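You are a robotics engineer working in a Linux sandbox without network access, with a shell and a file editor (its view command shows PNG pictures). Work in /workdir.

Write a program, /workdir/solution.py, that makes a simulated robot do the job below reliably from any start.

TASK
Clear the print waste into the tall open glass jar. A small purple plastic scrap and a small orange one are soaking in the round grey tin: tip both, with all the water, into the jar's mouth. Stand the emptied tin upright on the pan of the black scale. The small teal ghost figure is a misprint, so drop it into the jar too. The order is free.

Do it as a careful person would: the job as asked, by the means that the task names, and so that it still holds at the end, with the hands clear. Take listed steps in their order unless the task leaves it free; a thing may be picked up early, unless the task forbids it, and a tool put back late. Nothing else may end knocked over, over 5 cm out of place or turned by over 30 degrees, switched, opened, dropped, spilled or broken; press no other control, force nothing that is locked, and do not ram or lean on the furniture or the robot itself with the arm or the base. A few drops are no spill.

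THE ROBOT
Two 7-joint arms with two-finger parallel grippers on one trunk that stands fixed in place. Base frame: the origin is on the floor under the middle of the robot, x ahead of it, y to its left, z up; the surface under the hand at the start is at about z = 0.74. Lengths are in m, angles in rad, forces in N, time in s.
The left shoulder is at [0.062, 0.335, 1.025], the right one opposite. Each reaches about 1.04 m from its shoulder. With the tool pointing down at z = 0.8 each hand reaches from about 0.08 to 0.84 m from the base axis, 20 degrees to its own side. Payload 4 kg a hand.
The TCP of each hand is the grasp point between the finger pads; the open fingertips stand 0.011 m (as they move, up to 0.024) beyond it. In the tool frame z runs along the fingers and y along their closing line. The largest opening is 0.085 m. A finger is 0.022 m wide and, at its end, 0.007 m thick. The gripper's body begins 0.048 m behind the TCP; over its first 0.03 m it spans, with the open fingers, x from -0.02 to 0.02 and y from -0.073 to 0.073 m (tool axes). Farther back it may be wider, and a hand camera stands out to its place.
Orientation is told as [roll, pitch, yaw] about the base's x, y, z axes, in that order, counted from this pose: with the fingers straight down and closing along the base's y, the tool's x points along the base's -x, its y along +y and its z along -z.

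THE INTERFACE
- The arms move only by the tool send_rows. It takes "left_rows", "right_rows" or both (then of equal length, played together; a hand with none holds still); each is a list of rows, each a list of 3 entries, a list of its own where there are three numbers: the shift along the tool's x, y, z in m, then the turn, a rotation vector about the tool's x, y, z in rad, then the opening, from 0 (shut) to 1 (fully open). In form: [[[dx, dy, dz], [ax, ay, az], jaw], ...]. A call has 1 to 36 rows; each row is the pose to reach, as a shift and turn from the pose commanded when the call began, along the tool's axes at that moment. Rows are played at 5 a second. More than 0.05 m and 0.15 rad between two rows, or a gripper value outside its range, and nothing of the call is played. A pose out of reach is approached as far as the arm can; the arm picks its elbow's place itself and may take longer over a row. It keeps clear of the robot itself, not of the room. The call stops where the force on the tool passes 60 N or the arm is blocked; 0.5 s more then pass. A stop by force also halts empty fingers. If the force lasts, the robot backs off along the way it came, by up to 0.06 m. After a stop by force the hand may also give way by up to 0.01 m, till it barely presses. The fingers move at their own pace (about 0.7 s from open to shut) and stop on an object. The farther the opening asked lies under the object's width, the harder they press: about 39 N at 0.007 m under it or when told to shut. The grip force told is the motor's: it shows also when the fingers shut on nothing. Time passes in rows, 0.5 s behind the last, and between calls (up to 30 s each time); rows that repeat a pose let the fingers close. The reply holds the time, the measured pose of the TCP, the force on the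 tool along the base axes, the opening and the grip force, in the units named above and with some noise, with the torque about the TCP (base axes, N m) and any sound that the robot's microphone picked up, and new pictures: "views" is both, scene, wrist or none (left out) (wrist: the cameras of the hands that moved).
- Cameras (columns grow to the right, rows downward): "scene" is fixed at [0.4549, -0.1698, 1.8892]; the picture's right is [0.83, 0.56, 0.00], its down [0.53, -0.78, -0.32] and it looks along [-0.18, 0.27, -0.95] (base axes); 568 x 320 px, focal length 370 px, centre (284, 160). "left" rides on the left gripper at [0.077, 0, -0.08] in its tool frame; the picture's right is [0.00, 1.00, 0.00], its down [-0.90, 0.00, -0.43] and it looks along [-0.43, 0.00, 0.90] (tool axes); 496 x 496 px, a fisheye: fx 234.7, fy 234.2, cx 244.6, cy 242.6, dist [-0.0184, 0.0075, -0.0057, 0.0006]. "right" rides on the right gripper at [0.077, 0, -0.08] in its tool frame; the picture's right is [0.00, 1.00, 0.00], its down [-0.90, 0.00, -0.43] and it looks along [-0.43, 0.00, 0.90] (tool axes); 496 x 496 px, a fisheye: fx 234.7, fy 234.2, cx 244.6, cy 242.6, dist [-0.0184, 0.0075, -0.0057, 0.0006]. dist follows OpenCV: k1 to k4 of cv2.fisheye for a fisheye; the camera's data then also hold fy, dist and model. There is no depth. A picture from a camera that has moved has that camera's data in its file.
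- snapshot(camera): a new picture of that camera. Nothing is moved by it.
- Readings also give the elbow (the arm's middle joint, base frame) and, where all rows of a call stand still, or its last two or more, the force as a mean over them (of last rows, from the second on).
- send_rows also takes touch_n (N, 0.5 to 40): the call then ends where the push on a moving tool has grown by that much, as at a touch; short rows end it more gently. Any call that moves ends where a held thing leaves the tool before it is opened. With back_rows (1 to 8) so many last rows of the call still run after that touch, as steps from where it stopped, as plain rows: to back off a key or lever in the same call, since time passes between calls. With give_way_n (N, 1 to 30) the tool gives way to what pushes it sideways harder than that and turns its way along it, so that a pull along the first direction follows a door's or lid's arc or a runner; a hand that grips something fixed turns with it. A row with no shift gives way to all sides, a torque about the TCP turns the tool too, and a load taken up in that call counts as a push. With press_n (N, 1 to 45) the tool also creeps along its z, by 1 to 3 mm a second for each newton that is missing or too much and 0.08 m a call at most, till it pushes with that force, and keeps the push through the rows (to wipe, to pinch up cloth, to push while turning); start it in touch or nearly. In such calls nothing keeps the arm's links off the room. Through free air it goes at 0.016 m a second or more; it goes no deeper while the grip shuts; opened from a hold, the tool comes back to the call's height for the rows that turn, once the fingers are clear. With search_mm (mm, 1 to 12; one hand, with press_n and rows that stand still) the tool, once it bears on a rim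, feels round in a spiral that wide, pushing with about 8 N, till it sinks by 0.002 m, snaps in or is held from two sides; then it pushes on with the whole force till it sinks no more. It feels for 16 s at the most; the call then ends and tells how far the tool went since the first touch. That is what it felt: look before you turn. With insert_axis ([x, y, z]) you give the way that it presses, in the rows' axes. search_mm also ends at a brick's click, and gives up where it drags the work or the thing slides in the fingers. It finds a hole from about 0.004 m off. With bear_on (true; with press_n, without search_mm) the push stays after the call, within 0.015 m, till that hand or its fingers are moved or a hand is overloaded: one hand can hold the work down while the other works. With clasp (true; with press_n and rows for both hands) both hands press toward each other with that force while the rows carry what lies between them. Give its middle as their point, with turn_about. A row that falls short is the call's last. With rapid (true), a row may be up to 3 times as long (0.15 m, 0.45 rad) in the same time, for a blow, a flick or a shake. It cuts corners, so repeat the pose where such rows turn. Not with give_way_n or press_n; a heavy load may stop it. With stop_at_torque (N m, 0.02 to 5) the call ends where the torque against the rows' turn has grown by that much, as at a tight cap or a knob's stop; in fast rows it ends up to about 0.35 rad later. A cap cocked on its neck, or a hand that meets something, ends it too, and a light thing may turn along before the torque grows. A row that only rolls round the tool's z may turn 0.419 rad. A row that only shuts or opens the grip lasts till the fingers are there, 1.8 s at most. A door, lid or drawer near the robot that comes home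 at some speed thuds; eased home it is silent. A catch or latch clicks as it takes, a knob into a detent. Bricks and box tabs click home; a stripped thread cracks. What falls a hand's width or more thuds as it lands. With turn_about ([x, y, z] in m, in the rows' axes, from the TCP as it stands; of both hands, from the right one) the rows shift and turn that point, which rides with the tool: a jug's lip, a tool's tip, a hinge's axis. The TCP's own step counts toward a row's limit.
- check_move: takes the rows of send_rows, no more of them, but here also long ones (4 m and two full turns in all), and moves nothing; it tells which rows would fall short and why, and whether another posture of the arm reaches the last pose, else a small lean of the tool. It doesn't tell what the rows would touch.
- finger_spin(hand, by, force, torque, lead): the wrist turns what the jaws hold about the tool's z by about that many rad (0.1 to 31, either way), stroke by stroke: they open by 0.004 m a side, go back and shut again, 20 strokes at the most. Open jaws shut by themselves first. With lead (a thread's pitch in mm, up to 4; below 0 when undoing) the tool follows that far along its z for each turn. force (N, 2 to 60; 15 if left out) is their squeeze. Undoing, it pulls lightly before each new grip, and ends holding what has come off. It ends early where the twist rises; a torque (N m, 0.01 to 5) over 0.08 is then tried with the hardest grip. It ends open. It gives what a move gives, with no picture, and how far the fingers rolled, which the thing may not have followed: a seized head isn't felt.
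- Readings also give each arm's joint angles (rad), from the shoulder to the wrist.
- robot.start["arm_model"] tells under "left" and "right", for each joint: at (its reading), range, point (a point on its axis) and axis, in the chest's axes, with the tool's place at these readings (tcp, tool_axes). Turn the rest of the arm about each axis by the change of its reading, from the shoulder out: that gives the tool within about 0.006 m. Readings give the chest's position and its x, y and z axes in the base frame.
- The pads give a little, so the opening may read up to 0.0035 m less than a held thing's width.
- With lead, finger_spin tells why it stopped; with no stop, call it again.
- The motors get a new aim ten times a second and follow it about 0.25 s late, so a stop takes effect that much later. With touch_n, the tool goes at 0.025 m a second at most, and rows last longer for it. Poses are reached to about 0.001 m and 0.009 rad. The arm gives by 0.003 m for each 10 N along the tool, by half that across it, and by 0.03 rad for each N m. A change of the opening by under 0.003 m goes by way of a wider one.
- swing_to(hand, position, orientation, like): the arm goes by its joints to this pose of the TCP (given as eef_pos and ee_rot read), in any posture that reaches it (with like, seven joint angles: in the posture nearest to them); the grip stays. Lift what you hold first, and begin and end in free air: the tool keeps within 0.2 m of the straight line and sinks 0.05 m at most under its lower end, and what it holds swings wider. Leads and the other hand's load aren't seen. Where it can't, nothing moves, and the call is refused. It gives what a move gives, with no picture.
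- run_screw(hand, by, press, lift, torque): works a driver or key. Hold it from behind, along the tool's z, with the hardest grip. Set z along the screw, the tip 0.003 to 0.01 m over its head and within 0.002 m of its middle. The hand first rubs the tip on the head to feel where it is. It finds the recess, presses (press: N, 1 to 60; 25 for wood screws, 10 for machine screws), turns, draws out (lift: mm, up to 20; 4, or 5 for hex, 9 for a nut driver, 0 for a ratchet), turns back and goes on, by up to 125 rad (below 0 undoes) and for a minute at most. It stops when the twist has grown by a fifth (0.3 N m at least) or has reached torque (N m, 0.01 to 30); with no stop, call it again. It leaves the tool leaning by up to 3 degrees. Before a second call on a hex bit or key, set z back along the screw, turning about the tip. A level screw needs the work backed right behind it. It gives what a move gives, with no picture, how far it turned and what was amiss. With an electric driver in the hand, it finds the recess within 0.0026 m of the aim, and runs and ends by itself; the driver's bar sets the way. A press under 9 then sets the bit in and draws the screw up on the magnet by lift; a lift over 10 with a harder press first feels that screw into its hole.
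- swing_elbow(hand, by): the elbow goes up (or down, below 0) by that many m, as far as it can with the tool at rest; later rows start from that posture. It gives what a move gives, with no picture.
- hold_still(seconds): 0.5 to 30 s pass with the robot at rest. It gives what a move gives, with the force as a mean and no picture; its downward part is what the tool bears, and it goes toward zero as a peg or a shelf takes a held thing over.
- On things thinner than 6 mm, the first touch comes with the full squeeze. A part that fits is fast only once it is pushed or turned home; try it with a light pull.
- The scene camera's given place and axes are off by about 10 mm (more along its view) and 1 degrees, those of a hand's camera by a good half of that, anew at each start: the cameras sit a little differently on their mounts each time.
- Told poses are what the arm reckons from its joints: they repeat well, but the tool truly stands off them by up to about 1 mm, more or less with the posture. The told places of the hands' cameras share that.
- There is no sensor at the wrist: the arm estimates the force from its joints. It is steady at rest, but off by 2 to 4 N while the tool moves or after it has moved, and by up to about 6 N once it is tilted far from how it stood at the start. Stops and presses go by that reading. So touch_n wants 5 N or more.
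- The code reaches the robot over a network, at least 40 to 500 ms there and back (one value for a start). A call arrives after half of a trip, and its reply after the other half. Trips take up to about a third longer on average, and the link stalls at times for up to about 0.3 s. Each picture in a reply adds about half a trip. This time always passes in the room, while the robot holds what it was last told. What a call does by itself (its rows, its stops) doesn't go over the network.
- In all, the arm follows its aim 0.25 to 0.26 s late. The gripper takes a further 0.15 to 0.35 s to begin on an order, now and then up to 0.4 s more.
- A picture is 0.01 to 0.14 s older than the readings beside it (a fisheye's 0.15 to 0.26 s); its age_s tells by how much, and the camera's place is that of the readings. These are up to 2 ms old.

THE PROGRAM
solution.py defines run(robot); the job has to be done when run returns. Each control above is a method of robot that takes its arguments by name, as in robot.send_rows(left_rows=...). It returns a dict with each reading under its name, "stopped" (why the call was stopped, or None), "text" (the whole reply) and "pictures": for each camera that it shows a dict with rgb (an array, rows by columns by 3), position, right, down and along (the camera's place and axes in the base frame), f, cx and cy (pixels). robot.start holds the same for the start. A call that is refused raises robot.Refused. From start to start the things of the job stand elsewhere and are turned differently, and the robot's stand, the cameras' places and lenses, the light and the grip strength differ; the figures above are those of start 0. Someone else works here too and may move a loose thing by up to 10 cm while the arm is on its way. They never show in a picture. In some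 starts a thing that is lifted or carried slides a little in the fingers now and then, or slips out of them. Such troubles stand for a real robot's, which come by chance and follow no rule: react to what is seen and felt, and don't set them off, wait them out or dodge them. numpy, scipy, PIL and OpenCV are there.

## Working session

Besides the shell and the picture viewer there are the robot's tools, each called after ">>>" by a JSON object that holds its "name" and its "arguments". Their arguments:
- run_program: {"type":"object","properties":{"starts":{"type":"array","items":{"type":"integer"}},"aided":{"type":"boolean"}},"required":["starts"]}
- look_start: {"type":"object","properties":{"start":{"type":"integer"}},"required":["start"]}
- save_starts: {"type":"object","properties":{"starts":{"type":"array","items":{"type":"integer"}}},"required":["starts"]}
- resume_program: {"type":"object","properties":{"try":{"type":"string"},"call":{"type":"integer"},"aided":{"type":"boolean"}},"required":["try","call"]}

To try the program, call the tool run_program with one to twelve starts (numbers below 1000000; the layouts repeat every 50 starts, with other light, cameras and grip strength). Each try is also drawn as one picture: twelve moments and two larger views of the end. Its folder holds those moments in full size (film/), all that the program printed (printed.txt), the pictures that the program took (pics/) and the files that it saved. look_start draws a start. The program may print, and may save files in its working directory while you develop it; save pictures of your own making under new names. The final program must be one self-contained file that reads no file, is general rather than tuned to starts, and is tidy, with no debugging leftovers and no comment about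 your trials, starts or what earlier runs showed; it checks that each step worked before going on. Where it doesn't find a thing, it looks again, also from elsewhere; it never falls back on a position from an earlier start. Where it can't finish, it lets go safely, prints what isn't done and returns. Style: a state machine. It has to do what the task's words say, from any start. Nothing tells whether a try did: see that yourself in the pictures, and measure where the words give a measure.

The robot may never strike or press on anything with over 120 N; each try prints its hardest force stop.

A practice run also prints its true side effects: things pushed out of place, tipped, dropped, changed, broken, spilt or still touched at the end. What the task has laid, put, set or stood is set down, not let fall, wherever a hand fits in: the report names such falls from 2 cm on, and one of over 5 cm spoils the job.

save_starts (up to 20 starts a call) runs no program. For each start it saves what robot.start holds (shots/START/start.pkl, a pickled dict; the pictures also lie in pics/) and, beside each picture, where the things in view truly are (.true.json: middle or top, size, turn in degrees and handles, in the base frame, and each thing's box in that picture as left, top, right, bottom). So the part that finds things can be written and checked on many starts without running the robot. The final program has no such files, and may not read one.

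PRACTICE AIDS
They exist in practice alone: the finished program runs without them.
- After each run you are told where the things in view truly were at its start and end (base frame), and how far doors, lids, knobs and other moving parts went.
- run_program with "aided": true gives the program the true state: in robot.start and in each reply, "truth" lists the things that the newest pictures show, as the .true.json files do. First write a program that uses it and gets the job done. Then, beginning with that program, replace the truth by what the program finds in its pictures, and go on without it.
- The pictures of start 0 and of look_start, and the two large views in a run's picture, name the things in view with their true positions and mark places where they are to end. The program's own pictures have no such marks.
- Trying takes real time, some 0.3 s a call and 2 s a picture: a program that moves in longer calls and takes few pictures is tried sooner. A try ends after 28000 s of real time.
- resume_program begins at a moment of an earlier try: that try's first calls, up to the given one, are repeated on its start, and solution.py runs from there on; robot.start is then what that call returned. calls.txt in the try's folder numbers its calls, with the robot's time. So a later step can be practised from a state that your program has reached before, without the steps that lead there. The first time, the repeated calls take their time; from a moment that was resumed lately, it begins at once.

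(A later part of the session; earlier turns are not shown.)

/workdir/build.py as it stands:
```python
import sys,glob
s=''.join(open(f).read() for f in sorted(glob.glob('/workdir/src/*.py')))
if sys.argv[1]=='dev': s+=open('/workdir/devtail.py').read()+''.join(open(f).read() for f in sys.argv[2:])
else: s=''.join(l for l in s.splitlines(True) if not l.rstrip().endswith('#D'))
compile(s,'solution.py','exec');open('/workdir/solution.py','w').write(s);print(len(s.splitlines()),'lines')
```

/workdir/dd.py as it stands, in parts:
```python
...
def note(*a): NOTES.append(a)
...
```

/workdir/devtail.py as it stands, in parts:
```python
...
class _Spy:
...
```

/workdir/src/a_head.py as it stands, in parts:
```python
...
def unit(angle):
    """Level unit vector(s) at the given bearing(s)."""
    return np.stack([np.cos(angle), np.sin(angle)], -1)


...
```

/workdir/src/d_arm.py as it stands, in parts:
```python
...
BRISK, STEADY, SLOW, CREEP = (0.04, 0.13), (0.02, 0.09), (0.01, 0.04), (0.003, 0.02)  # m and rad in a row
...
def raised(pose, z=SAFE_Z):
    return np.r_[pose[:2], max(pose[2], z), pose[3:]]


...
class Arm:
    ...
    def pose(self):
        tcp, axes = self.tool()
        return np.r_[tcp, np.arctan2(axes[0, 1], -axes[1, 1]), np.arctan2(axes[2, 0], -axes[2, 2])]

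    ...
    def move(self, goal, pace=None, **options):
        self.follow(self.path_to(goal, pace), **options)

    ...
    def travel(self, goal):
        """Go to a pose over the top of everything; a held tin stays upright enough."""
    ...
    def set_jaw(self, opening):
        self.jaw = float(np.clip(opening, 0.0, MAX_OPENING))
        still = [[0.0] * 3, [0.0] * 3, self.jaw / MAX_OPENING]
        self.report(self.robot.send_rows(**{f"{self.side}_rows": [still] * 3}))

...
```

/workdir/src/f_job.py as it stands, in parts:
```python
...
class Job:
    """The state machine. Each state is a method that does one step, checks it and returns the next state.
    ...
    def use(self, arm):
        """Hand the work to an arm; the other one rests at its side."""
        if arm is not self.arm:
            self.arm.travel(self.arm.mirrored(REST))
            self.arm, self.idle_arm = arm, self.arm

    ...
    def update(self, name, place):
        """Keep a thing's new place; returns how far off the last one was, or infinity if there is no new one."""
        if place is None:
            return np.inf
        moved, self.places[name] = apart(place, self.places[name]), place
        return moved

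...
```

>>> {"name": "run_program", "arguments": {"starts": [19,20,21,22,23,24,25,26,27,10], "aided": true}}

```text
start 19: the program ran to its end; ended at 221 s after 87 calls; force stops 0; side effects: none; picture: runs/011_start19/film.png
truly, at the start (base frame, m): broken-off print support middle [0.38, -0.05, 0.759], turned -90.0 degrees; glass storage jar middle [0.409, 0.107, 0.822], turned -50.0 degrees; scrap tin middle [0.38, -0.05, 0.765], turned -90.0 degrees; postal scale pan top [0.668, 0.2, 0.758], turned -90.0 degrees; small ghost figurine middle [0.461, -0.301, 0.769], turned 99.0 degrees; lid middle [0.39, 0.32, 0.753], turned -90.0 degrees
truly, at the end (base frame, m): broken-off print support middle [0.44, 0.12, 0.75], turned 100.0 degrees; glass storage jar middle [0.409, 0.107, 0.822], turned -50.0 degrees; scrap tin middle [0.669, 0.201, 0.783], turned 120.0 degrees; postal scale pan top [0.668, 0.2, 0.758], turned -90.0 degrees; small ghost figurine middle [0.418, 0.115, 0.761], turned -139.0 degrees; right dust flap of the large white mailer box middle [0.587, 0.523, 0.844], turned to 125.0 degrees (shut 0.0, open 200.0); tuck of the large white mailer box middle [0.528, 0.7, 0.806], turned to 86.0 degrees (shut 0.0, open 90.0); lid of the large white mailer box middle [0.573, 0.66, 0.817], turned to 192.4 degrees (shut 0.0, open 205.0); heart box lid middle [0.321, 0.831, 0.786], turned -90.0 degrees; heart box middle [0.321, 0.831, 0.761], turned -90.0 degrees
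truly, parts that move: right dust flap of the brown mailer box turns from 0 (shut) to 200 (open) degrees: 96 at the start, 96 to 96 on the way, 96 at the end; tuck of the brown mailer box turns from 0 (shut) to 90 (open) degrees: 78 at the start, 78 to 78 on the way, 78 at the end; postal scale tare button slides from 0 (shut) to 2 (open) mm: -0 at the start, -0 to -0 on the way, -0 at the end; power key of the postal scale slides from 0 (shut) to 2 (open) mm: -0 at the start, -0 to -0 on the way, -0 at the end; lid of the brown mailer box turns from 0 (shut) to 205 (open) degrees: 104 at the start, 104 to 104 on the way, 104 at the end; right dust flap of the large white mailer box turns from 0 (shut) to 200 (open) degrees: 125 at the start, 125 to 125 on the way, 125 at the end; tuck of the large white mailer box turns from 0 (shut) to 90 (open) degrees: 86 at the start, 86 to 86 on the way, 86 at the end; lid of the large white mailer box turns from 0 (shut) to 205 (open) degrees: 192.4 at the start, 192.4 to 192.4 on the way, 192.4 at the end
Done.

start 20: the program ran to its end; ended at 214 s after 84 calls; force stops 0; side effects: none; picture: runs/011_start20/film.png
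truly, at the start (base frame, m): broken-off print support middle [0.43, -0.05, 0.759], turned -90.0 degrees; glass storage jar middle [0.49, 0.122, 0.822], turned -45.0 degrees; scrap tin middle [0.43, -0.05, 0.765], turned -90.0 degrees; postal scale pan top [0.718, 0.2, 0.758], turned -90.0 degrees; small ghost figurine middle [0.332, -0.215, 0.769], turned 170.0 degrees; lid middle [0.44, 0.32, 0.753], turned -90.0 degrees; postal scale tare button middle [0.614, 0.145, 0.759], slid to -0.0 (shut 0.0, open 0.002); power key of the postal scale middle [0.614, 0.255, 0.759], slid to -0.0 (shut 0.0, open 0.002)
truly, at the end (base frame, m): glass storage jar middle [0.49, 0.122, 0.822], turned -45.0 degrees; scrap tin middle [0.716, 0.207, 0.783], turned -158.0 degrees; postal scale pan top [0.718, 0.2, 0.758], turned -90.0 degrees; small ghost figurine middle [0.49, 0.131, 0.765], turned 25.0 degrees; heart box lid middle [0.37, 0.831, 0.786], turned -90.0 degrees; tuck of the large white mailer box middle [0.578, 0.701, 0.806], turned to 86.0 degrees (shut 0.0, open 90.0); right dust flap of the large white mailer box middle [0.637, 0.523, 0.844], turned to 125.0 degrees (shut 0.0, open 200.0)
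truly, parts that move: postal scale tare button slides from 0 (shut) to 2 (open) mm: -0 at the start, -0 to -0 on the way, -0 at the end; power key of the postal scale slides from 0 (shut) to 2 (open) mm: -0 at the start, -0 to -0 on the way, -0 at the end; right dust flap of the brown mailer box turns from 0 (shut) to 200 (open) degrees: 96 at the start, 96 to 96 on the way, 96 at the end; tuck of the brown mailer box turns from 0 (shut) to 90 (open) degrees: 78 at the start, 78 to 78 on the way, 78 at the end; lid of the brown mailer box turns from 0 (shut) to 205 (open) degrees: 104 at the start, 104 to 104 on the way, 104 at the end; right dust flap of the large white mailer box turns from 0 (shut) to 200 (open) degrees: 125 at the start, 125 to 125 on the way, 125 at the end; tuck of the large white mailer box turns from 0 (shut) to 90 (open) degrees: 86 at the start, 86 to 86 on the way, 86 at the end; print key of the label printer slides from 0 (shut) to 2 (open) mm: -0 at the start, -0 to -0 on the way, -0 at the end
Done.

start 21: the program ran to its end; ended at 185 s after 85 calls; force stops 0; side effects: none; picture: runs/011_start21/film.png
truly, at the start (base frame, m): broken-off print support middle [0.43, 0.0, 0.759], turned -90.0 degrees; glass storage jar middle [0.466, 0.173, 0.822], turned -77.0 degrees; scrap tin middle [0.43, 0.0, 0.765], turned -90.0 degrees; postal scale pan top [0.718, 0.25, 0.758], turned -90.0 degrees; small ghost figurine middle [0.474, -0.133, 0.769], turned -148.0 degrees
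truly, at the end (base frame, m): broken-off print support middle [0.484, 0.155, 0.751], turned 62.0 degrees; glass storage jar middle [0.466, 0.173, 0.822], turned -77.0 degrees; scrap tin middle [0.719, 0.256, 0.783], turned -160.0 degrees; postal scale pan top [0.718, 0.25, 0.758], turned -90.0 degrees; small ghost figurine middle [0.454, 0.159, 0.762], turned 170.0 degrees; right dust flap of the large white mailer box middle [0.637, 0.573, 0.844], turned to 125.0 degrees (shut 0.0, open 200.0); lid middle [0.44, 0.37, 0.753], turned -90.0 degrees
truly, parts that move: postal scale tare button slides from 0 (shut) to 2 (open) mm: -0 at the start, -0 to -0 on the way, -0 at the end; right dust flap of the brown mailer box turns from 0 (shut) to 200 (open) degrees: 96 at the start, 96 to 96 on the way, 96 at the end; power key of the postal scale slides from 0 (shut) to 2 (open) mm: -0 at the start, -0 to -0 on the way, -0 at the end; right dust flap of the large white mailer box turns from 0 (shut) to 200 (open) degrees: 125 at the start, 125 to 125 on the way, 125 at the end; print key of the label printer slides from 0 (shut) to 2 (open) mm: -0 at the start, -0 to -0 on the way, -0 at the end; key of the turntable slides from 0 (shut) to 2 (open) mm: -0 at the start, -0 to -0 on the way, -0 at the end; tuck of the brown mailer box turns from 0 (shut) to 90 (open) degrees: 78 at the start, 78 to 78 on the way, 78 at the end; lid of the brown mailer box turns from 0 (shut) to 205 (open) degrees: 104 at the start, 104 to 104 on the way, 104 at the end
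Done.

start 22: the program ran to its end; ended at 207 s after 86 calls; force stops 0; side effects: none; picture: runs/011_start22/film.png
truly, at the start (base frame, m): broken-off print support middle [0.43, -0.05, 0.759], turned -90.0 degrees; glass storage jar middle [0.373, 0.089, 0.822], turned 115.0 degrees; scrap tin middle [0.43, -0.05, 0.765], turned -90.0 degrees; postal scale pan top [0.718, 0.2, 0.758], turned -90.0 degrees; small ghost figurine middle [0.516, -0.194, 0.769], turned -135.0 degrees
truly, at the end (base frame, m): broken-off print support middle [0.402, 0.105, 0.751], turned -67.0 degrees; glass storage jar middle [0.373, 0.089, 0.822], turned 115.0 degrees; scrap tin middle [0.721, 0.201, 0.783], turned 150.0 degrees; postal scale pan top [0.718, 0.2, 0.758], turned -90.0 degrees; small ghost figurine middle [0.385, 0.086, 0.779], turned -90.0 degrees; heart box lid middle [0.37, 0.831, 0.786], turned -90.0 degrees; tuck of the large white mailer box middle [0.578, 0.701, 0.806], turned to 86.0 degrees (shut 0.0, open 90.0); right dust flap of the large white mailer box middle [0.637, 0.523, 0.844], turned to 125.0 degrees (shut 0.0, open 200.0); lid of the large white mailer box middle [0.622, 0.66, 0.817], turned to 192.4 degrees (shut 0.0, open 205.0)
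truly, parts that move: right dust flap of the brown mailer box turns from 0 (shut) to 200 (open) degrees: 96 at the start, 96 to 96 on the way, 96 at the end; tuck of the brown mailer box turns from 0 (shut) to 90 (open) degrees: 78 at the start, 78 to 78 on the way, 78 at the end; postal scale tare button slides from 0 (shut) to 2 (open) mm: -0 at the start, -0 to -0 on the way, -0 at the end; power key of the postal scale slides from 0 (shut) to 2 (open) mm: -0 at the start, -0 to -0 on the way, -0 at the end; lid of the brown mailer box turns from 0 (shut) to 205 (open) degrees: 104 at the start, 104 to 104 on the way, 104 at the end; right dust flap of the large white mailer box turns from 0 (shut) to 200 (open) degrees: 125 at the start, 125 to 125 on the way, 125 at the end; tuck of the large white mailer box turns from 0 (shut) to 90 (open) degrees: 86 at the start, 86 to 86 on the way, 86 at the end; lid of the large white mailer box turns from 0 (shut) to 205 (open) degrees: 192.4 at the start, 192.4 to 192.4 on the way, 192.4 at the end
Done.

start 23: the program ran to its end; ended at 190 s after 79 calls; force stops 0; side effects: none; picture: runs/011_start23/film.png
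truly, at the start (base frame, m): broken-off print support middle [0.48, -0.05, 0.759], turned -90.0 degrees; glass storage jar middle [0.511, 0.167, 0.822], turned -137.0 degrees; scrap tin middle [0.48, -0.05, 0.765], turned -90.0 degrees; postal scale pan top [0.768, 0.2, 0.758], turned -90.0 degrees; small ghost figurine middle [0.587, -0.329, 0.769], turned -118.0 degrees
truly, at the end (base frame, m): glass storage jar middle [0.511, 0.167, 0.822], turned -137.0 degrees; scrap tin middle [0.767, 0.203, 0.783], turned -151.0 degrees; postal scale pan top [0.768, 0.2, 0.758], turned -90.0 degrees; small ghost figurine middle [0.518, 0.158, 0.761], turned -40.0 degrees; heart box lid middle [0.421, 0.831, 0.786], turned -90.0 degrees
truly, parts that move: postal scale tare button slides from 0 (shut) to 2 (open) mm: -0 at the start, -0 to -0 on the way, -0 at the end; power key of the postal scale slides from 0 (shut) to 2 (open) mm: -0 at the start, -0 to -0 on the way, -0 at the end; right dust flap of the brown mailer box turns from 0 (shut) to 200 (open) degrees: 96 at the start, 96 to 96 on the way, 96 at the end; right dust flap of the large white mailer box turns from 0 (shut) to 200 (open) degrees: 125 at the start, 125 to 125 on the way, 125 at the end; tuck of the brown mailer box turns from 0 (shut) to 90 (open) degrees: 78 at the start, 78 to 78 on the way, 78 at the end; print key of the label printer slides from 0 (shut) to 2 (open) mm: -0 at the start, -0 to -0 on the way, -0 at the end; power key of the label printer slides from 0 (shut) to 2 (open) mm: -0 at the start, -0 to -0 on the way, -0 at the end; lid of the brown mailer box turns from 0 (shut) to 205 (open) degrees: 104 at the start, 104 to 104 on the way, 104 at the end
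Done.

start 24: the program ran to its end; ended at 213 s after 88 calls; force stops 0; side effects: none; picture: runs/011_start24/film.png
truly, at the start (base frame, m): broken-off print support middle [0.43, -0.05, 0.759], turned -90.0 degrees; glass storage jar middle [0.493, 0.159, 0.822], turned 36.0 degrees; scrap tin middle [0.43, -0.05, 0.765], turned -90.0 degrees; postal scale pan top [0.718, 0.2, 0.758], turned -90.0 degrees; small ghost figurine middle [0.41, -0.416, 0.769], turned -20.0 degrees; lid middle [0.44, 0.32, 0.753], turned -90.0 degrees; spider charm middle [0.589, -0.195, 0.741], turned -102.0 degrees
truly, at the end (base frame, m): glass storage jar middle [0.493, 0.159, 0.822], turned 36.0 degrees; scrap tin middle [0.717, 0.205, 0.783], turned -160.0 degrees; postal scale pan top [0.718, 0.2, 0.758], turned -90.0 degrees; small ghost figurine middle [0.474, 0.153, 0.762], turned 166.0 degrees; heart box lid middle [0.371, 0.831, 0.786], turned -90.0 degrees; tuck of the large white mailer box middle [0.578, 0.7, 0.806], turned to 86.0 degrees (shut 0.0, open 90.0); right dust flap of the large white mailer box middle [0.637, 0.523, 0.844], turned to 125.0 degrees (shut 0.0, open 200.0); lid of the large white mailer box middle [0.623, 0.66, 0.817], turned to 192.4 degrees (shut 0.0, open 205.0); heart box middle [0.371, 0.831, 0.761], turned -90.0 degrees
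truly, parts that move: right dust flap of the brown mailer box turns from 0 (shut) to 200 (open) degrees: 96 at the start, 96 to 96 on the way, 96 at the end; tuck of the brown mailer box turns from 0 (shut) to 90 (open) degrees: 78 at the start, 78 to 78 on the way, 78 at the end; postal scale tare button slides from 0 (shut) to 2 (open) mm: -0 at the start, -0 to -0 on the way, -0 at the end; power key of the postal scale slides from 0 (shut) to 2 (open) mm: -0 at the start, -0 to -0 on the way, -0 at the end; lid of the brown mailer box turns from 0 (shut) to 205 (open) degrees: 104 at the start, 104 to 104 on the way, 104 at the end; right dust flap of the large white mailer box turns from 0 (shut) to 200 (open) degrees: 125 at the start, 125 to 125 on the way, 125 at the end; tuck of the large white mailer box turns from 0 (shut) to 90 (open) degrees: 86 at the start, 86 to 86 on the way, 86 at the end; lid of the large white mailer box turns from 0 (shut) to 205 (open) degrees: 192.4 at the start, 192.4 to 192.4 on the way, 192.4 at the end
Done.

start 25: the program ran to its end; ended at 188 s after 84 calls; force stops 0; side effects: none; picture: runs/011_start25/film.png
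truly, at the start (base frame, m): broken-off print support middle [0.38, -0.05, 0.759], turned -90.0 degrees; glass storage jar middle [0.418, 0.074, 0.822], turned -93.0 degrees; scrap tin middle [0.38, -0.05, 0.765], turned -90.0 degrees; postal scale pan top [0.668, 0.2, 0.758], turned -90.0 degrees; small ghost figurine middle [0.464, -0.338, 0.769], turned -28.0 degrees; lid middle [0.39, 0.32, 0.753], turned -90.0 degrees
truly, at the end (base frame, m): broken-off print support middle [0.388, 0.091, 0.75], turned 81.0 degrees; glass storage jar middle [0.418, 0.074, 0.822], turned -93.0 degrees; scrap tin middle [0.668, 0.202, 0.783], turned 130.0 degrees; postal scale pan top [0.668, 0.2, 0.758], turned -90.0 degrees; small ghost figurine middle [0.41, 0.061, 0.764], turned 63.0 degrees; right dust flap of the large white mailer box middle [0.587, 0.523, 0.844], turned to 125.0 degrees (shut 0.0, open 200.0); tuck of the large white mailer box middle [0.528, 0.7, 0.806], turned to 86.0 degrees (shut 0.0, open 90.0); lid of the large white mailer box middle [0.573, 0.66, 0.817], turned to 192.4 degrees (shut 0.0, open 205.0); heart box lid middle [0.321, 0.831, 0.786], turned -90.0 degrees; heart box middle [0.321, 0.831, 0.761], turned -90.0 degrees
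truly, parts that move: right dust flap of the brown mailer box turns from 0 (shut) to 200 (open) degrees: 96 at the start, 96 to 96 on the way, 96 at the end; tuck of the brown mailer box turns from 0 (shut) to 90 (open) degrees: 78 at the start, 78 to 78 on the way, 78 at the end; postal scale tare button slides from 0 (shut) to 2 (open) mm: -0 at the start, -0 to -0 on the way, -0 at the end; power key of the postal scale slides from 0 (shut) to 2 (open) mm: -0 at the start, -0 to -0 on the way, -0 at the end; lid of the brown mailer box turns from 0 (shut) to 205 (open) degrees: 104 at the start, 104 to 104 on the way, 104 at the end; right dust flap of the large white mailer box turns from 0 (shut) to 200 (open) degrees: 125 at the start, 125 to 125 on the way, 125 at the end; tuck of the large white mailer box turns from 0 (shut) to 90 (open) degrees: 86 at the start, 86 to 86 on the way, 86 at the end; lid of the large white mailer box turns from 0 (shut) to 205 (open) degrees: 192.4 at the start, 192.4 to 192.4 on the way, 192.4 at the end
Done.

start 26: the program ran to its end; ended at 196 s after 81 calls; force stops 0; side effects: none; picture: runs/011_start26/film.png
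truly, at the start (base frame, m): broken-off print support middle [0.43, -0.05, 0.759], turned -90.0 degrees; glass storage jar middle [0.462, 0.171, 0.822], turned -112.0 degrees; scrap tin middle [0.43, -0.05, 0.765], turned -90.0 degrees; postal scale pan top [0.718, 0.2, 0.758], turned -90.0 degrees; small ghost figurine middle [0.505, -0.211, 0.769], turned -5.0 degrees
truly, at the end (base frame, m): glass storage jar middle [0.462, 0.171, 0.822], turned -112.0 degrees; scrap tin middle [0.718, 0.2, 0.783], turned 100.0 degrees; postal scale pan top [0.718, 0.2, 0.758], turned -90.0 degrees; small ghost figurine middle [0.474, 0.153, 0.774], turned 130.0 degrees; heart box lid middle [0.371, 0.831, 0.786], turned -90.0 degrees; tuck of the large white mailer box middle [0.578, 0.7, 0.806], turned to 86.0 degrees (shut 0.0, open 90.0); right dust flap of the large white mailer box middle [0.637, 0.523, 0.844], turned to 125.0 degrees (shut 0.0, open 200.0); heart box middle [0.371, 0.831, 0.761], turned -90.0 degrees; lid of the large white mailer box middle [0.623, 0.66, 0.817], turned to 192.4 degrees (shut 0.0, open 205.0)
truly, parts that move: power key of the postal scale slides from 0 (shut) to 2 (open) mm: -0 at the start, -0 to -0 on the way, -0 at the end; right dust flap of the brown mailer box turns from 0 (shut) to 200 (open) degrees: 96 at the start, 96 to 96 on the way, 96 at the end; tuck of the brown mailer box turns from 0 (shut) to 90 (open) degrees: 78 at the start, 78 to 78 on the way, 78 at the end; postal scale tare button slides from 0 (shut) to 2 (open) mm: -0 at the start, -0 to -0 on the way, -0 at the end; lid of the brown mailer box turns from 0 (shut) to 205 (open) degrees: 104 at the start, 104 to 104 on the way, 104 at the end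; right dust flap of the large white mailer box turns from 0 (shut) to 200 (open) degrees: 125 at the start, 125 to 125 on the way, 125 at the end; tuck of the large white mailer box turns from 0 (shut) to 90 (open) degrees: 86 at the start, 86 to 86 on the way, 86 at the end; print key of the label printer slides from 0 (shut) to 2 (open) mm: -0 at the start, -0 to -0 on the way, -0 at the end
Done.

start 27: the program ran to its end; ended at 218 s after 87 calls; force stops 0; side effects: none; picture: runs/011_start27/film.png
truly, at the start (base frame, m): broken-off print support middle [0.38, 0.0, 0.759], turned -90.0 degrees; glass storage jar middle [0.335, 0.177, 0.822], turned -60.0 degrees; scrap tin middle [0.38, 0.0, 0.765], turned -90.0 degrees; postal scale pan top [0.668, 0.25, 0.758], turned -90.0 degrees; small ghost figurine middle [0.313, -0.179, 0.769], turned -72.0 degrees; rose charm middle [0.535, -0.045, 0.741], turned -50.0 degrees; moon charm middle [0.547, -0.097, 0.741], turned -110.0 degrees; bat charm middle [0.541, 0.002, 0.741], turned -80.0 degrees; marker pen middle [0.593, -0.044, 0.749], turned 4.0 degrees; printed pumpkin middle [0.555, 0.08, 0.767], turned -90.0 degrees; spider charm middle [0.539, -0.145, 0.741], turned -102.0 degrees; marker pen cap middle [0.597, -0.098, 0.749], turned 4.0 degrees; lid middle [0.39, 0.37, 0.753], turned -90.0 degrees; rubber stamp middle [0.64, -0.19, 0.779], turned -90.0 degrees
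truly, at the end (base frame, m): broken-off print support middle [0.324, 0.209, 0.751], turned 51.0 degrees; glass storage jar middle [0.335, 0.177, 0.822], turned -60.0 degrees; scrap tin middle [0.666, 0.25, 0.783], turned 139.0 degrees; postal scale pan top [0.668, 0.25, 0.758], turned -90.0 degrees; small ghost figurine middle [0.329, 0.162, 0.774], turned 164.0 degrees; right dust flap of the large white mailer box middle [0.587, 0.573, 0.844], turned to 125.0 degrees (shut 0.0, open 200.0); tuck of the large white mailer box middle [0.528, 0.75, 0.806], turned to 86.0 degrees (shut 0.0, open 90.0); lid of the large white mailer box middle [0.573, 0.71, 0.817], turned to 192.4 degrees (shut 0.0, open 205.0); lid middle [0.39, 0.37, 0.753], turned -90.0 degrees; heart box lid middle [0.321, 0.881, 0.786], turned -90.0 degrees
truly, parts that move: postal scale tare button slides from 0 (shut) to 2 (open) mm: -0 at the start, -0 to -0 on the way, -0 at the end; power key of the postal scale slides from 0 (shut) to 2 (open) mm: -0 at the start, -0 to -0 on the way, -0 at the end; right dust flap of the brown mailer box turns from 0 (shut) to 200 (open) degrees: 96 at the start, 96 to 96 on the way, 96 at the end; tuck of the brown mailer box turns from 0 (shut) to 90 (open) degrees: 78 at the start, 78 to 78 on the way, 78 at the end; right dust flap of the large white mailer box turns from 0 (shut) to 200 (open) degrees: 125 at the start, 125 to 125 on the way, 125 at the end; tuck of the large white mailer box turns from 0 (shut) to 90 (open) degrees: 86 at the start, 86 to 86 on the way, 86 at the end; lid of the large white mailer box turns from 0 (shut) to 205 (open) degrees: 192.4 at the start, 192.4 to 192.4 on the way, 192.4 at the end; print key of the label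 printer slides from 0 (shut) to 2 (open) mm: -0 at the start, -0 to -0 on the way, -0 at the end
Done.

start 10: the program ran to its end; ended at 320 s after 131 calls; force stops 0; side effects: small ghost broken; picture: runs/011_start10/film.png
truly, at the start (base frame, m): broken-off print support middle [0.43, -0.1, 0.759], turned -90.0 degrees; glass storage jar middle [0.407, 0.07, 0.822], turned -12.0 degrees; scrap tin middle [0.43, -0.1, 0.765], turned -90.0 degrees; postal scale pan top [0.718, 0.15, 0.758], turned -90.0 degrees; small ghost figurine middle [0.433, -0.306, 0.769], turned -170.0 degrees; lid middle [0.44, 0.27, 0.753], turned -90.0 degrees
truly, at the end (base frame, m): glass storage jar middle [0.407, 0.07, 0.822], turned -12.0 degrees; scrap tin middle [0.719, 0.152, 0.783], turned 13.0 degrees; postal scale pan top [0.718, 0.15, 0.758], turned -90.0 degrees; small ghost figurine middle [7.297, -15.951, -59.971], turned -170.0 degrees; heart box lid middle [0.371, 0.781, 0.786], turned -90.0 degrees; heart box middle [0.371, 0.781, 0.761], turned -90.0 degrees; tuck of the large white mailer box middle [0.578, 0.65, 0.806], turned to 86.0 degrees (shut 0.0, open 90.0); lid of the large white mailer box middle [0.622, 0.61, 0.817], turned to 192.4 degrees (shut 0.0, open 205.0); right dust flap of the large white mailer box middle [0.637, 0.473, 0.844], turned to 125.0 degrees (shut 0.0, open 200.0)
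truly, parts that move: right dust flap of the brown mailer box turns from 0 (shut) to 200 (open) degrees: 96 at the start, 96 to 96 on the way, 96 at the end; right dust flap of the large white mailer box turns from 0 (shut) to 200 (open) degrees: 125 at the start, 125 to 125 on the way, 125 at the end; tuck of the brown mailer box turns from 0 (shut) to 90 (open) degrees: 78 at the start, 78 to 78 on the way, 78 at the end; lid of the brown mailer box turns from 0 (shut) to 205 (open) degrees: 104 at the start, 104 to 104 on the way, 104 at the end; power key of the postal scale slides from 0 (shut) to 2 (open) mm: -0 at the start, -0 to -0 on the way, -0 at the end; postal scale tare button slides from 0 (shut) to 2 (open) mm: -0 at the start, -0 to -0 on the way, -0 at the end; tuck of the large white mailer box turns from 0 (shut) to 90 (open) degrees: 86 at the start, 86 to 86 on the way, 86 at the end; lid of the large white mailer box turns from 0 (shut) to 205 (open) degrees: 192.4 at the start, 192.4 to 192.4 on the way, 192.4 at the end
grip_tin: the held thing slipped out of the fingers
grip_tin: the held thing slipped out of the fingers
grip_ghost: something was heard to break
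Not done: the teal ghost is not seen in the jar
```

```bash
cd /workdir && python3 ev.py 011 | cut -c1-900; grep -v "^plan\|  pic" runs/011_start10/log.txt | sed 's/q\[[^]]*\]//; s/  */ /g; s/; the commanded pose is now the measured one//' | awk '/== grip_tin/,/== (survey|choose)/ {print} /== grip_ghost/,/== abandon/ {print}' | cut -c1-200
```

```text
011_start10 >su G.96 pan63 j52 t37/23 >loti t57 >grti t@[-10,-1,3]41N {tin [0.426 -0.099 0.765] t0} !!TROUBLE the held thing slipped out of the fingers >re >su G.94 pan64 j42 t39 >loti t55 >grti {tin [0.412 -0.102 0.765] t0} !!TROUBLE the held thing slipped out of the fingers >re >su G.94 pan67 j46 t31/24 >loti t56 >grti >aiti j76 >po >lopa pan69 >stti touch-1.1 >chti >chsc 140 132 >logh >grgh g71 g74 g@[-4,0,-2]15N !! 311s r send_ [0.43 -0.304 0.767 2.442 0.] q[0. 0.6 -0. 2.1 0.1 0.4 2.3] o0.0336 g0 stopped in row 3 {ghost [7.297 -15.951 -59.971] t0} !!TROUBLE something was heard to break >ab >pa
011_start19 >su G.95 pan67 j49 t34/22 >loti t47 >grti t@[-9,0,4]30N >aiti j81 >po >lopa pan73 >stti touch-0.1 >chti >chsc 127 91 >logh >grgh {ghost [0.457 -0.362 0.769] t0} {ghost [0.456 -0.368 0.769] t0} g20/06 >logh >logh >grgh g78 g74 g@[1,-1,-1]7N >aigh j70 >drgh ~21t97 >chgh j82 >pa
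011_start20 >su G.96 pan64 j55 t36/23 >loti t58 >grti t@[-7,0,5]23N >aiti j69 >po >lopa pan65 >stti t@[-2,-1,2]21N touch-2.2 >chti >chsc 129 127 >logh >grgh g80 g75 g@[-3,-1,-2]8N >aigh j70 >drgh ~25t114 >chgh j83 >pa
011_start21 >su G.96 pan63 j55 t36/22 >loti t63 >grti t@[-8,0,4]26N >aiti j74 >po >lopa pan61 >stti touch0.35 >chti >chsc 100 128 >logh >grgh g75 g76 g@[-3,1,-2]12N >aigh j72 >drgh ~22t97 >chgh j84 >pa
011_start22 >su G.94 pan63 j50 t34/23 >loti t51 >grti t@[-9,0,4]24N >aiti j73 >po rim56 rim59 >lopa rim58 pan69 >stti touch10.3 touch10.3 >chti >chsc 100 119 >logh >grgh g72 g76 g@[-2,-1,-1]13N >aigh j62 >drgh ~39t20 >chgh j79 >pa
011_start23 >su G.96 pan66 j51 t35 >loti t55 >grti rim57 t@[-9,0,4]34N >aiti j78 >po rim56 rim58 >lopa pan66 >stti touch2.66 >chti >chsc 103 104 >logh >grgh g79 g76 g@[3,0,-2]12N >aigh j53 >drgh ~21t96 >chgh j76 >pa
011_start24 >su G.96 pan65 j51 t36/23 >loti t56 >grti t@[-9,0,5]25N >aiti j72 >po >lopa pan66 >stti touch-1.4 >chti >chsc 98 142 >logh >grgh g81 g78 g@[1,2,-2]7N >aigh j60 >drgh ~22t97 >chgh j73 >pa
011_start25 >su G.97 pan66 j52 t39/24 >loti t50 >grti t@[-9,-1,4]20N >aiti j79 >po rim56 >lopa pan65 >stti touch0.85 >chti >chsc 132 113 >logh >grgh g75 g74 g@[-4,1,-2]10N >aigh j64 >drgh ~24t110 >chgh j81 >pa
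011_start26 >su G.96 pan62 j54 t33/22 >loti t52 >grti t@[-10,0,3]39N >aiti rim59 j72 >po >lopa pan70 >stti touch5.88 >chti >chsc 119 0 33 93 >logh >grgh g70 g69 g@[-3,1,-2]9N >aigh j74 >drgh ~34t0 >chgh j54 >pa
011_start27 >su G.95 pan60 j49 t32/22 >loti t56 >grti t@[-9,0,5]24N >aiti j77 >po rim61 >lopa pan65 >stti touch1.52 >chti >chsc 83 105 >logh >grgh g78 g77 g@[-3,-1,-1]13N >aigh j59 >drgh ~34t0 >chgh j77 >pa
== grip_tin
 55s l send_ [ 0.464 -0.071 0.975 -2.451 0.787] o0.0852 g0 
 57s l send_ [ 0.464 -0.071 0.823 -2.442 0.789] o0.0852 g0 
rim [ 0.429 -0.1 0.79 ] 0.743
 59s l send_ [ 0.464 -0.072 0.824 -2.443 0.778] o0.0852 g0 
 62s l send_ [ 0.425 -0.103 0.773 -2.442 0.789] o0.0852 g0 tin@[-10 -1 2] t0
rim [ 0.429 -0.1 0.79 ] 0.832
 65s l send_ [ 0.426 -0.102 0.774 -2.442 0.789] o0.0736 g41 tin@[-10 -1 3] t0
 67s l send_ [ 0.426 -0.103 0.882 -2.443 0.789] o0.0000 g32 stopped in row 8 (left hand): the held thing left the tool MOVED tin [ 0.426 -0.099 0.765] t0
TROUBLE the held thing slipped out of the fingers
== recover
 68s l send_ [ 0.425 -0.102 0.88 -2.444 0.789] o0.0000 g33 
 70s l send_ [ 0.425 -0.102 0.88 -2.444 0.789] o0.0852 g0 
 73s l send_ [ 0.464 -0.071 0.929 -2.444 0.789] o0.0852 g0 
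 74s l send_ [ 0.464 -0.071 0.974 -2.443 0.787] o0.0852 g0 
== survey
== grip_tin
 127s l send_ [ 0.46 -0.07 0.975 -2.442 0.785] o0.0852 g0 
 129s l send_ [ 0.459 -0.07 0.822 -2.444 0.788] o0.0852 g0 
rim [ 0.425 -0.098 0.79 ] 0.759
 131s l send_ [ 0.459 -0.07 0.824 -2.449 0.785] o0.0852 g0 
 134s l send_ [ 0.42 -0.101 0.774 -2.442 0.787] o0.0852 g0 tin@[-11 -2 2] t0
rim [ 0.425 -0.099 0.79 ] 0.823
 137s l send_ [ 0.421 -0.101 0.774 -2.44 0.786] o0.0744 g41 tin@[-10 0 3] t0
 139s l send_ [ 0.421 -0.102 0.905 -2.435 0.782] o0.0000 g31 stopped in row 10 (left hand): the held thing left the tool MOVED tin [ 0.412 -0.102 0.765] t0
TROUBLE the held thing slipped out of the fingers
== recover
 140s l send_ [ 0.42 -0.101 0.901 -2.435 0.78 ] o0.0000 g31 
 143s l send_ [ 0.42 -0.101 0.901 -2.435 0.78 ] o0.0852 g0 
 145s l send_ [ 0.459 -0.07 0.951 -2.435 0.78 ] o0.0852 g0 
 147s l send_ [ 0.458 -0.07 0.974 -2.436 0.78 ] o0.0852 g0 
== survey
== grip_tin
 196s l send_ [ 0.447 -0.074 0.974 -2.443 0.785] o0.0852 g0 
 198s l send_ [ 0.445 -0.075 0.823 -2.448 0.787] o0.0852 g0 
rim [ 0.411 -0.101 0.79 ] 0.769
 200s l send_ [ 0.447 -0.073 0.824 -2.44 0.787] o0.0852 g0 
 204s l send_ [ 0.407 -0.105 0.774 -2.45 0.789] o0.0852 g0 tin@[-10 -1 2] t0
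rim [ 0.412 -0.102 0.79 ] 0.813
 206s l send_ [ 0.408 -0.104 0.774 -2.449 0.789] o0.0748 g41 tin@[-10 -1 3] t0
 209s l send_ [ 0.407 -0.104 0.974 -2.449 0.789] o0.0748 g41 tin@[-10 0 3] t0
== choose
== grip_ghost
 281s r send_ [ 0.43 -0.308 0.974 2.444 -0.002] o0.0852 g0 
 282s r send_ [ 0.432 -0.308 0.837 2.442 0.002] o0.0852 g0 
ghost_evidence 1 [ 0.431 -0.304] 0.715 next 0.000
 286s r send_ [ 0.43 -0.304 0.767 2.442 0.002] o0.0852 g0 ghost@[-4 0 -2] t0
ghost_evidence 1 [ 0.432 -0.307] 0.747 next 0.228
 288s r send_ [ 0.429 -0.304 0.767 2.442 0. ] o0.0580 g0 ghost@[-4 0 -2] t0
 290s r send_ [ 0.43 -0.304 0.767 2.442 0. ] o0.0564 g0 ghost@[-4 0 -2] t0
 292s r send_ [ 0.43 -0.304 0.767 2.442 0. ] o0.0544 g0 ghost@[-4 0 -2] t0
 294s r send_ [ 0.43 -0.304 0.767 2.442 0. ] o0.0524 g0 ghost@[-4 0 -2] t0
 296s r send_ [ 0.43 -0.304 0.767 2.442 0. ] o0.0496 g0 ghost@[-4 0 -2] t0
 297s r send_ [ 0.43 -0.304 0.767 2.442 0. ] o0.0488 g0 ghost@[-4 0 -2] t0
 299s r send_ [ 0.43 -0.304 0.767 2.442 0. ] o0.0460 g0 ghost@[-4 0 -2] t0
 301s r send_ [ 0.43 -0.304 0.767 2.442 0. ] o0.0444 g0 ghost@[-4 0 -2] t0
 302s r send_ [ 0.43 -0.304 0.767 2.442 0. ] o0.0424 g0 ghost@[-4 0 -2] t0
 304s r send_ [ 0.43 -0.304 0.767 2.442 0. ] o0.0404 g0 ghost@[-4 0 -2] t0
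 305s r send_ [ 0.43 -0.304 0.767 2.442 0. ] o0.0400 g15 ghost@[-4 0 -2] t0
 306s r send_ [ 0.43 -0.304 0.767 2.442 0. ] o0.0396 g13 ghost@[-4 -1 -2] t0
 308s r send_ [ 0.43 -0.304 0.767 2.442 0. ] o0.0396 g23 ghost@[-4 -1 -2] t0
 310s r send_ [ 0.43 -0.304 0.767 2.442 0. ] o0.0396 g23 ghost@[-4 -1 -2] t0
 311s r send_ [ 0.43 -0.304 0.767 2.442 0. ] o0.0336 g0 stopped in row 3 (right hand): the held thing left the tool crash MOVED ghost [ 7.297 -15.951 -59.971] t0
TROUBLE something was heard to break
== abandon
```

View /workdir/runs/011_start10/film.png

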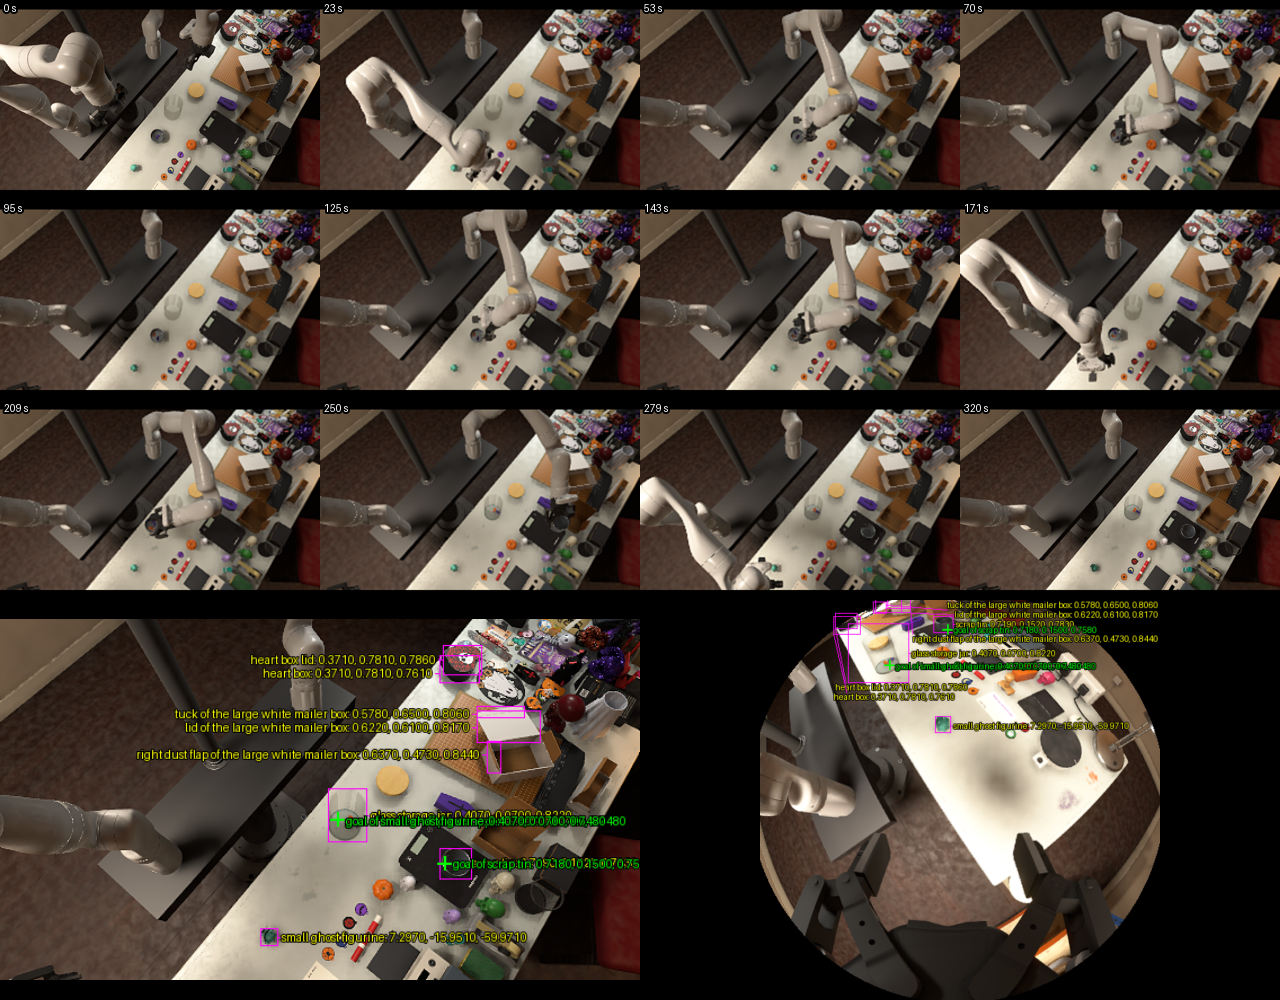

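```bash
cd /workdir && tail -22 runs/011_start10/calls.txt | tr '\n' '|'; echo; grep -h "^gshut" runs/006_*/log.txt | cut -c1-60; cat > exp2.py <<'EOF'
def run(robot):
    spy=_Spy(robot);J=Job(spy);J.use(J.idle_arm);A=J.arm
    def watch(o):
        A.jaw=o
        r=robot.send_rows(right_rows=[[[0.0002,0,0],[0,0,0.002],o/0.085]]);out=[]
        for k in range(7):
            out.append(f"{r['time']%100:.1f}:{r['right_opening']*1000:.1f}/{r['right_grasp_force']:.0f}{r.get('heard','')}")
            r=robot.snapshot(camera='scene') if k<5 else robot.hold_still(seconds=0.5)
        A.readings.update(r);note('W %.1f'%(o*1000),' '.join(out))
    A.travel(np.r_[0.45,-0.25,1.0,0,0]);spy.snapshot(camera='right')
    for n,h in enumerate((2.442,2.442,2.0,1.6,1.2,0.8,0.4,0.0,-0.4)):
        g=np.array(_T['ghost']['centre'])
        if n==0: A.travel(np.r_[g[:2],0.84,h,0])
        else: A.move(np.r_[g[:2],0.84,h,0])
        spy.snapshot(camera='right');g=np.array(_T['ghost']['centre'])+np.r_[0.004*unit(h),0]
        A.move(np.r_[g[:2],0.84,h,0]);A.move(np.r_[g[:2],0.767,h,0],SLOW)
        if n==0:
            for o in (0.046,0.044,0.040,0.0385,0.0375): watch(o)
        else:
            for o in (0.045,0.0417,0.0384,0.035,0.0316,0.028,0): A.set_jaw(o)
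        A.set_jaw(0.085);A.move(raised(A.pose(),0.84))
EOF
python3 build.py dev exp2.py
```

```text
110 282.6 s snapshot|111 286.4 s send_rows|112 286.5 s snapshot|113 288.2 s send_rows|114 290.3 s send_rows|115 292.0 s send_rows|116 293.8 s send_rows|117 295.5 s send_rows|118 297.2 s send_rows|119 299.0 s send_rows|120 300.7 s send_rows|121 302.4 s send_rows|122 304.1 s send_rows|123 305.3 s send_rows|124 306.5 s send_rows|125 308.4 s send_rows|126 309.6 s send_rows|127 310.8 s send_rows|128 312.4 s send_rows|129 315.0 s send_rows|130 316.8 s send_rows|131 320.4 s send_rows|
gshut 23.3  crash  0.0122 38.2 [2.9, -0.8, 2.4, 2.2, 0.8, 0.
gshut 24.4    0.0395 24.0 [2.6, -0.9, 2.2, 2.3, 1.0, 0.8, -1
gshut 29.2    0.0396 36.0 [0.9, 0.6, 0.0, 2.0, -0.0, 0.5, 2.
gshut 25.6    0.0396 35.6 [0.5, 1.0, 0.8, 1.5, -0.8, 1.0, 0.
gshut 24.7    0.04 37.8 [1.2, 0.9, 0.9, 1.9, -0.9, 0.8, 0.3]
gshut 22.3    0.0396 23.3 [0.4, 0.7, 0.5, 2.0, -0.6, 0.6, 0.
gshut 21.8    0.0403 22.7 [0.4, 0.8, 0.8, 2.1, -0.9, 0.7, 0.
gshut 29.1    0.0396 28.0 [0.3, 0.7, 0.6, 2.1, -0.7, 0.6, 0.
gshut 25.4    0.04 34.0 [1.3, 0.7, 0.7, 2.3, -0.9, 0.5, 1.0]
gshut 23.2 stopped in row 2 (right hand): the held thing lef
gshut 27.0    0.0392 37.8 [1.0, 1.0, 0.8, 1.5, -0.8, 1.0, 0.
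1207 lines
```

>>> {"name": "run_program", "arguments": {"starts": [10], "aided": true}}

```text
start 10: the program crashed; ended at 27 s after 11 calls; force stops 0; side effects: none; picture: runs/012_start10/film.png
truly, at the start (base frame, m): broken-off print support middle [0.43, -0.1, 0.759], turned -90.0 degrees; glass storage jar middle [0.407, 0.07, 0.822], turned -12.0 degrees; scrap tin middle [0.43, -0.1, 0.765], turned -90.0 degrees; postal scale pan top [0.718, 0.15, 0.758], turned -90.0 degrees; small ghost figurine middle [0.433, -0.306, 0.769], turned -170.0 degrees; lid middle [0.44, 0.27, 0.753], turned -90.0 degrees
truly, at the end (base frame, m): broken-off print support middle [0.43, -0.1, 0.759], turned -90.0 degrees; glass storage jar middle [0.407, 0.07, 0.822], turned -12.0 degrees; scrap tin middle [0.43, -0.1, 0.765], turned -90.0 degrees; postal scale pan top [0.718, 0.15, 0.758], turned -90.0 degrees; small ghost figurine middle [0.433, -0.306, 0.769], turned -170.0 degrees; spider charm middle [0.589, -0.245, 0.741], turned -102.0 degrees; order card middle [0.61, -0.34, 0.74], turned -90.0 degrees; moon charm middle [0.597, -0.197, 0.741], turned -110.0 degrees; ghost charm middle [0.59, -0.435, 0.741], turned -72.0 degrees; rose charm middle [0.585, -0.145, 0.741], turned -50.0 degrees; marker pen cap middle [0.647, -0.198, 0.749], turned 4.0 degrees; candle charm middle [0.644, -0.441, 0.741], turned -120.0 degrees; rubber stamp middle [0.69, -0.29, 0.779], turned -90.0 degrees; bat charm middle [0.591, -0.098, 0.741], turned -80.0 degrees; marker pen middle [0.643, -0.144, 0.749], turned 4.0 degrees; key of the turntable middle [0.605, -0.55, 0.757], slid to -0.0 (shut 0.0, open 0.002)
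truly, parts that move: tuck of the large white mailer box turns from 0 (shut) to 90 (open) degrees: 86 at the start, 86 to 86 on the way, 86 at the end; lid of the large white mailer box turns from 0 (shut) to 205 (open) degrees: 192.4 at the start, 192.4 to 192.4 on the way, 192.4 at the end; right dust flap of the large white mailer box turns from 0 (shut) to 200 (open) degrees: 125 at the start, 125 to 125 on the way, 125 at the end; key of the turntable slides from 0 (shut) to 2 (open) mm: -0 at the start, -0 to -0 on the way, -0 at the end
Traceback (most recent call last):
  File "solution.py", line 1204, in run
    for o in (0.046,0.044,0.040,0.0385,0.0375): watch(o)
                                                ~~~~~^^^
  File "solution.py", line 1193, in watch
    out.append(f"{r['time']%100:.1f}:{r['right_opening']*1000:.1f}/{r['right_grasp_force']:.0f}{r.get('heard','')}")
                  ~^^^^^^^^
KeyError: 'time'
```

```bash
cd /workdir && grep "^W" runs/012_start10/log.txt; grep -o "o0\.[0-9]* g[0-9]*.*" runs/012_start10/log.txt | cut -c1-150 | tr '\n' '|' | sed 's/ghost@//g; s/  */ /g; s/ t0//g'
```

```text
o0.0852 g0 ghost [ 0.433 -0.306 0.769] tin [ 0.43 -0.1 0.765] jar [0.407 0.07 0.822] pan [0.718 0.15 0.758] tNone|o0.0852 g0 |o0.0852 g0 |o0.0852 g0 |o0.0852 g0 |o0.0852 g0 |o0.0852 g0 [-4 -1 -2]|
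```

```bash
cd /workdir && sed -i 's/for k in range(7):/for k in range(4):/; s/r=robot.snapshot(camera=.scene.) if k<5 else robot.hold_still/r=robot.hold_still/; s/(0.046,0.044,0.040,0.0385,0.0375)/(0.046,0.044,0.042,0.040,0.039,0.038,0.037)/' exp2.py && python3 build.py dev exp2.py
```

```text
1207 lines
```

>>> {"name": "run_program", "arguments": {"starts": [10], "aided": true}}

```text
start 10: the program crashed; ended at 85 s after 55 calls; force stops 0; side effects: small ghost broken; picture: runs/013_start10/film.png
truly, at the start (base frame, m): broken-off print support middle [0.43, -0.1, 0.759], turned -90.0 degrees; glass storage jar middle [0.407, 0.07, 0.822], turned -12.0 degrees; scrap tin middle [0.43, -0.1, 0.765], turned -90.0 degrees; postal scale pan top [0.718, 0.15, 0.758], turned -90.0 degrees; small ghost figurine middle [0.433, -0.306, 0.769], turned -170.0 degrees; lid middle [0.44, 0.27, 0.753], turned -90.0 degrees
truly, at the end (base frame, m): broken-off print support middle [0.43, -0.1, 0.759], turned -90.0 degrees; glass storage jar middle [0.407, 0.07, 0.822], turned -12.0 degrees; scrap tin middle [0.43, -0.1, 0.765], turned -90.0 degrees; postal scale pan top [0.718, 0.15, 0.758], turned -90.0 degrees; small ghost figurine middle [7.297, -15.951, -59.971], turned -170.0 degrees; spider charm middle [0.589, -0.245, 0.741], turned -102.0 degrees; order card middle [0.61, -0.34, 0.74], turned -90.0 degrees; moon charm middle [0.597, -0.197, 0.741], turned -110.0 degrees; ghost charm middle [0.59, -0.435, 0.741], turned -72.0 degrees; rose charm middle [0.585, -0.145, 0.741], turned -50.0 degrees; marker pen cap middle [0.647, -0.198, 0.749], turned 4.0 degrees; candle charm middle [0.644, -0.441, 0.741], turned -120.0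 degrees; rubber stamp middle [0.69, -0.29, 0.779], turned -90.0 degrees; bat charm middle [0.591, -0.098, 0.741], turned -80.0 degrees; marker pen middle [0.643, -0.144, 0.749], turned 4.0 degrees; key of the turntable middle [0.605, -0.55, 0.757], slid to -0.0 (shut 0.0, open 0.002)
truly, parts that move: tuck of the large white mailer box turns from 0 (shut) to 90 (open) degrees: 86 at the start, 86 to 86 on the way, 86 at the end; lid of the large white mailer box turns from 0 (shut) to 205 (open) degrees: 192.4 at the start, 192.4 to 192.4 on the way, 192.4 at the end; right dust flap of the large white mailer box turns from 0 (shut) to 200 (open) degrees: 125 at the start, 125 to 125 on the way, 125 at the end; key of the turntable slides from 0 (shut) to 2 (open) mm: -0 at the start, -0 to -0 on the way, -0 at the end
Traceback (most recent call last):
  File "solution.py", line 1206, in run
    for o in (0.045,0.0417,0.0384,0.035,0.0316,0.028,0): A.set_jaw(o)
                                                         ~~~~~~~~~^^^
  File "solution.py", line 662, in set_jaw
    self.report(self.robot.send_rows(**{f"{self.side}_rows": [still] * 3}))
    ~~~~~~~~~~~^^^^^^^^^^^^^^^^^^^^^^^^^^^^^^^^^^^^^^^^^^^^^^^^^^^^^^^^^^^^
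  File "solution.py", line 594, in report
    raise Breakage("something was heard to break")
<run_path>.Breakage: something was heard to break
```

```bash
cd /workdir && grep "^W" runs/013_start10/log.txt; grep -o "o0\.[0-9]* g[0-9]*.*" runs/013_start10/log.txt | cut -c1-150 | tr '\n' '|' | sed 's/ghost@//g; s/  */ /g; s/ t0//g'
```

```text
W 46.0 27.3:46.0/0 28.4:46.0/0 29.5:46.0/0 30.6:46.0/0
W 44.0 33.3:43.6/0 34.4:43.6/0 35.5:43.6/0 36.6:43.6/0
W 42.0 39.2:41.6/0 40.3:41.6/0 41.4:41.6/0 42.5:41.6/0
W 40.0 45.0:40.4/0 46.1:40.4/0 47.2:40.4/0 48.4:40.4/0
W 39.0 50.8:40.0/1 51.9:40.0/0 53.0:40.0/1 54.1:40.0/1
W 38.0 56.5:40.0/9 57.6:40.0/9 58.7:40.0/10 59.8:40.0/10
W 37.0 62.2:40.0/11 63.4:40.0/12 64.5:40.0/12 65.5:40.0/12
o0.0852 g0 ghost [ 0.433 -0.306 0.769] tin [ 0.43 -0.1 0.765] jar [0.407 0.07 0.822] pan [0.718 0.15 0.758] tNone|o0.0852 g0 |o0.0852 g0 |o0.0852 g0 |o0.0852 g0 |o0.0852 g0 |o0.0852 g0 [-4 0 -3]|o0.0852 g0 [-4 -1 -2]|o0.0852 g0 |o0.0852 g0 |o0.0852 g0 |o0.0852 g0 [-4 0 -1]|o0.0452 g0 [-4 0 -1]|o0.0424 g0 [-4 0 -1]|o0.0396 g4 [-4 0 -1]|o0.0396 g21 [-4 0 -1]|o0.0316 g0 stopped in row 2 (right hand): the held thing left the tool; the commanded pose is now the measured one crash MOVED ghost [ 7.297 -15.951 |
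```

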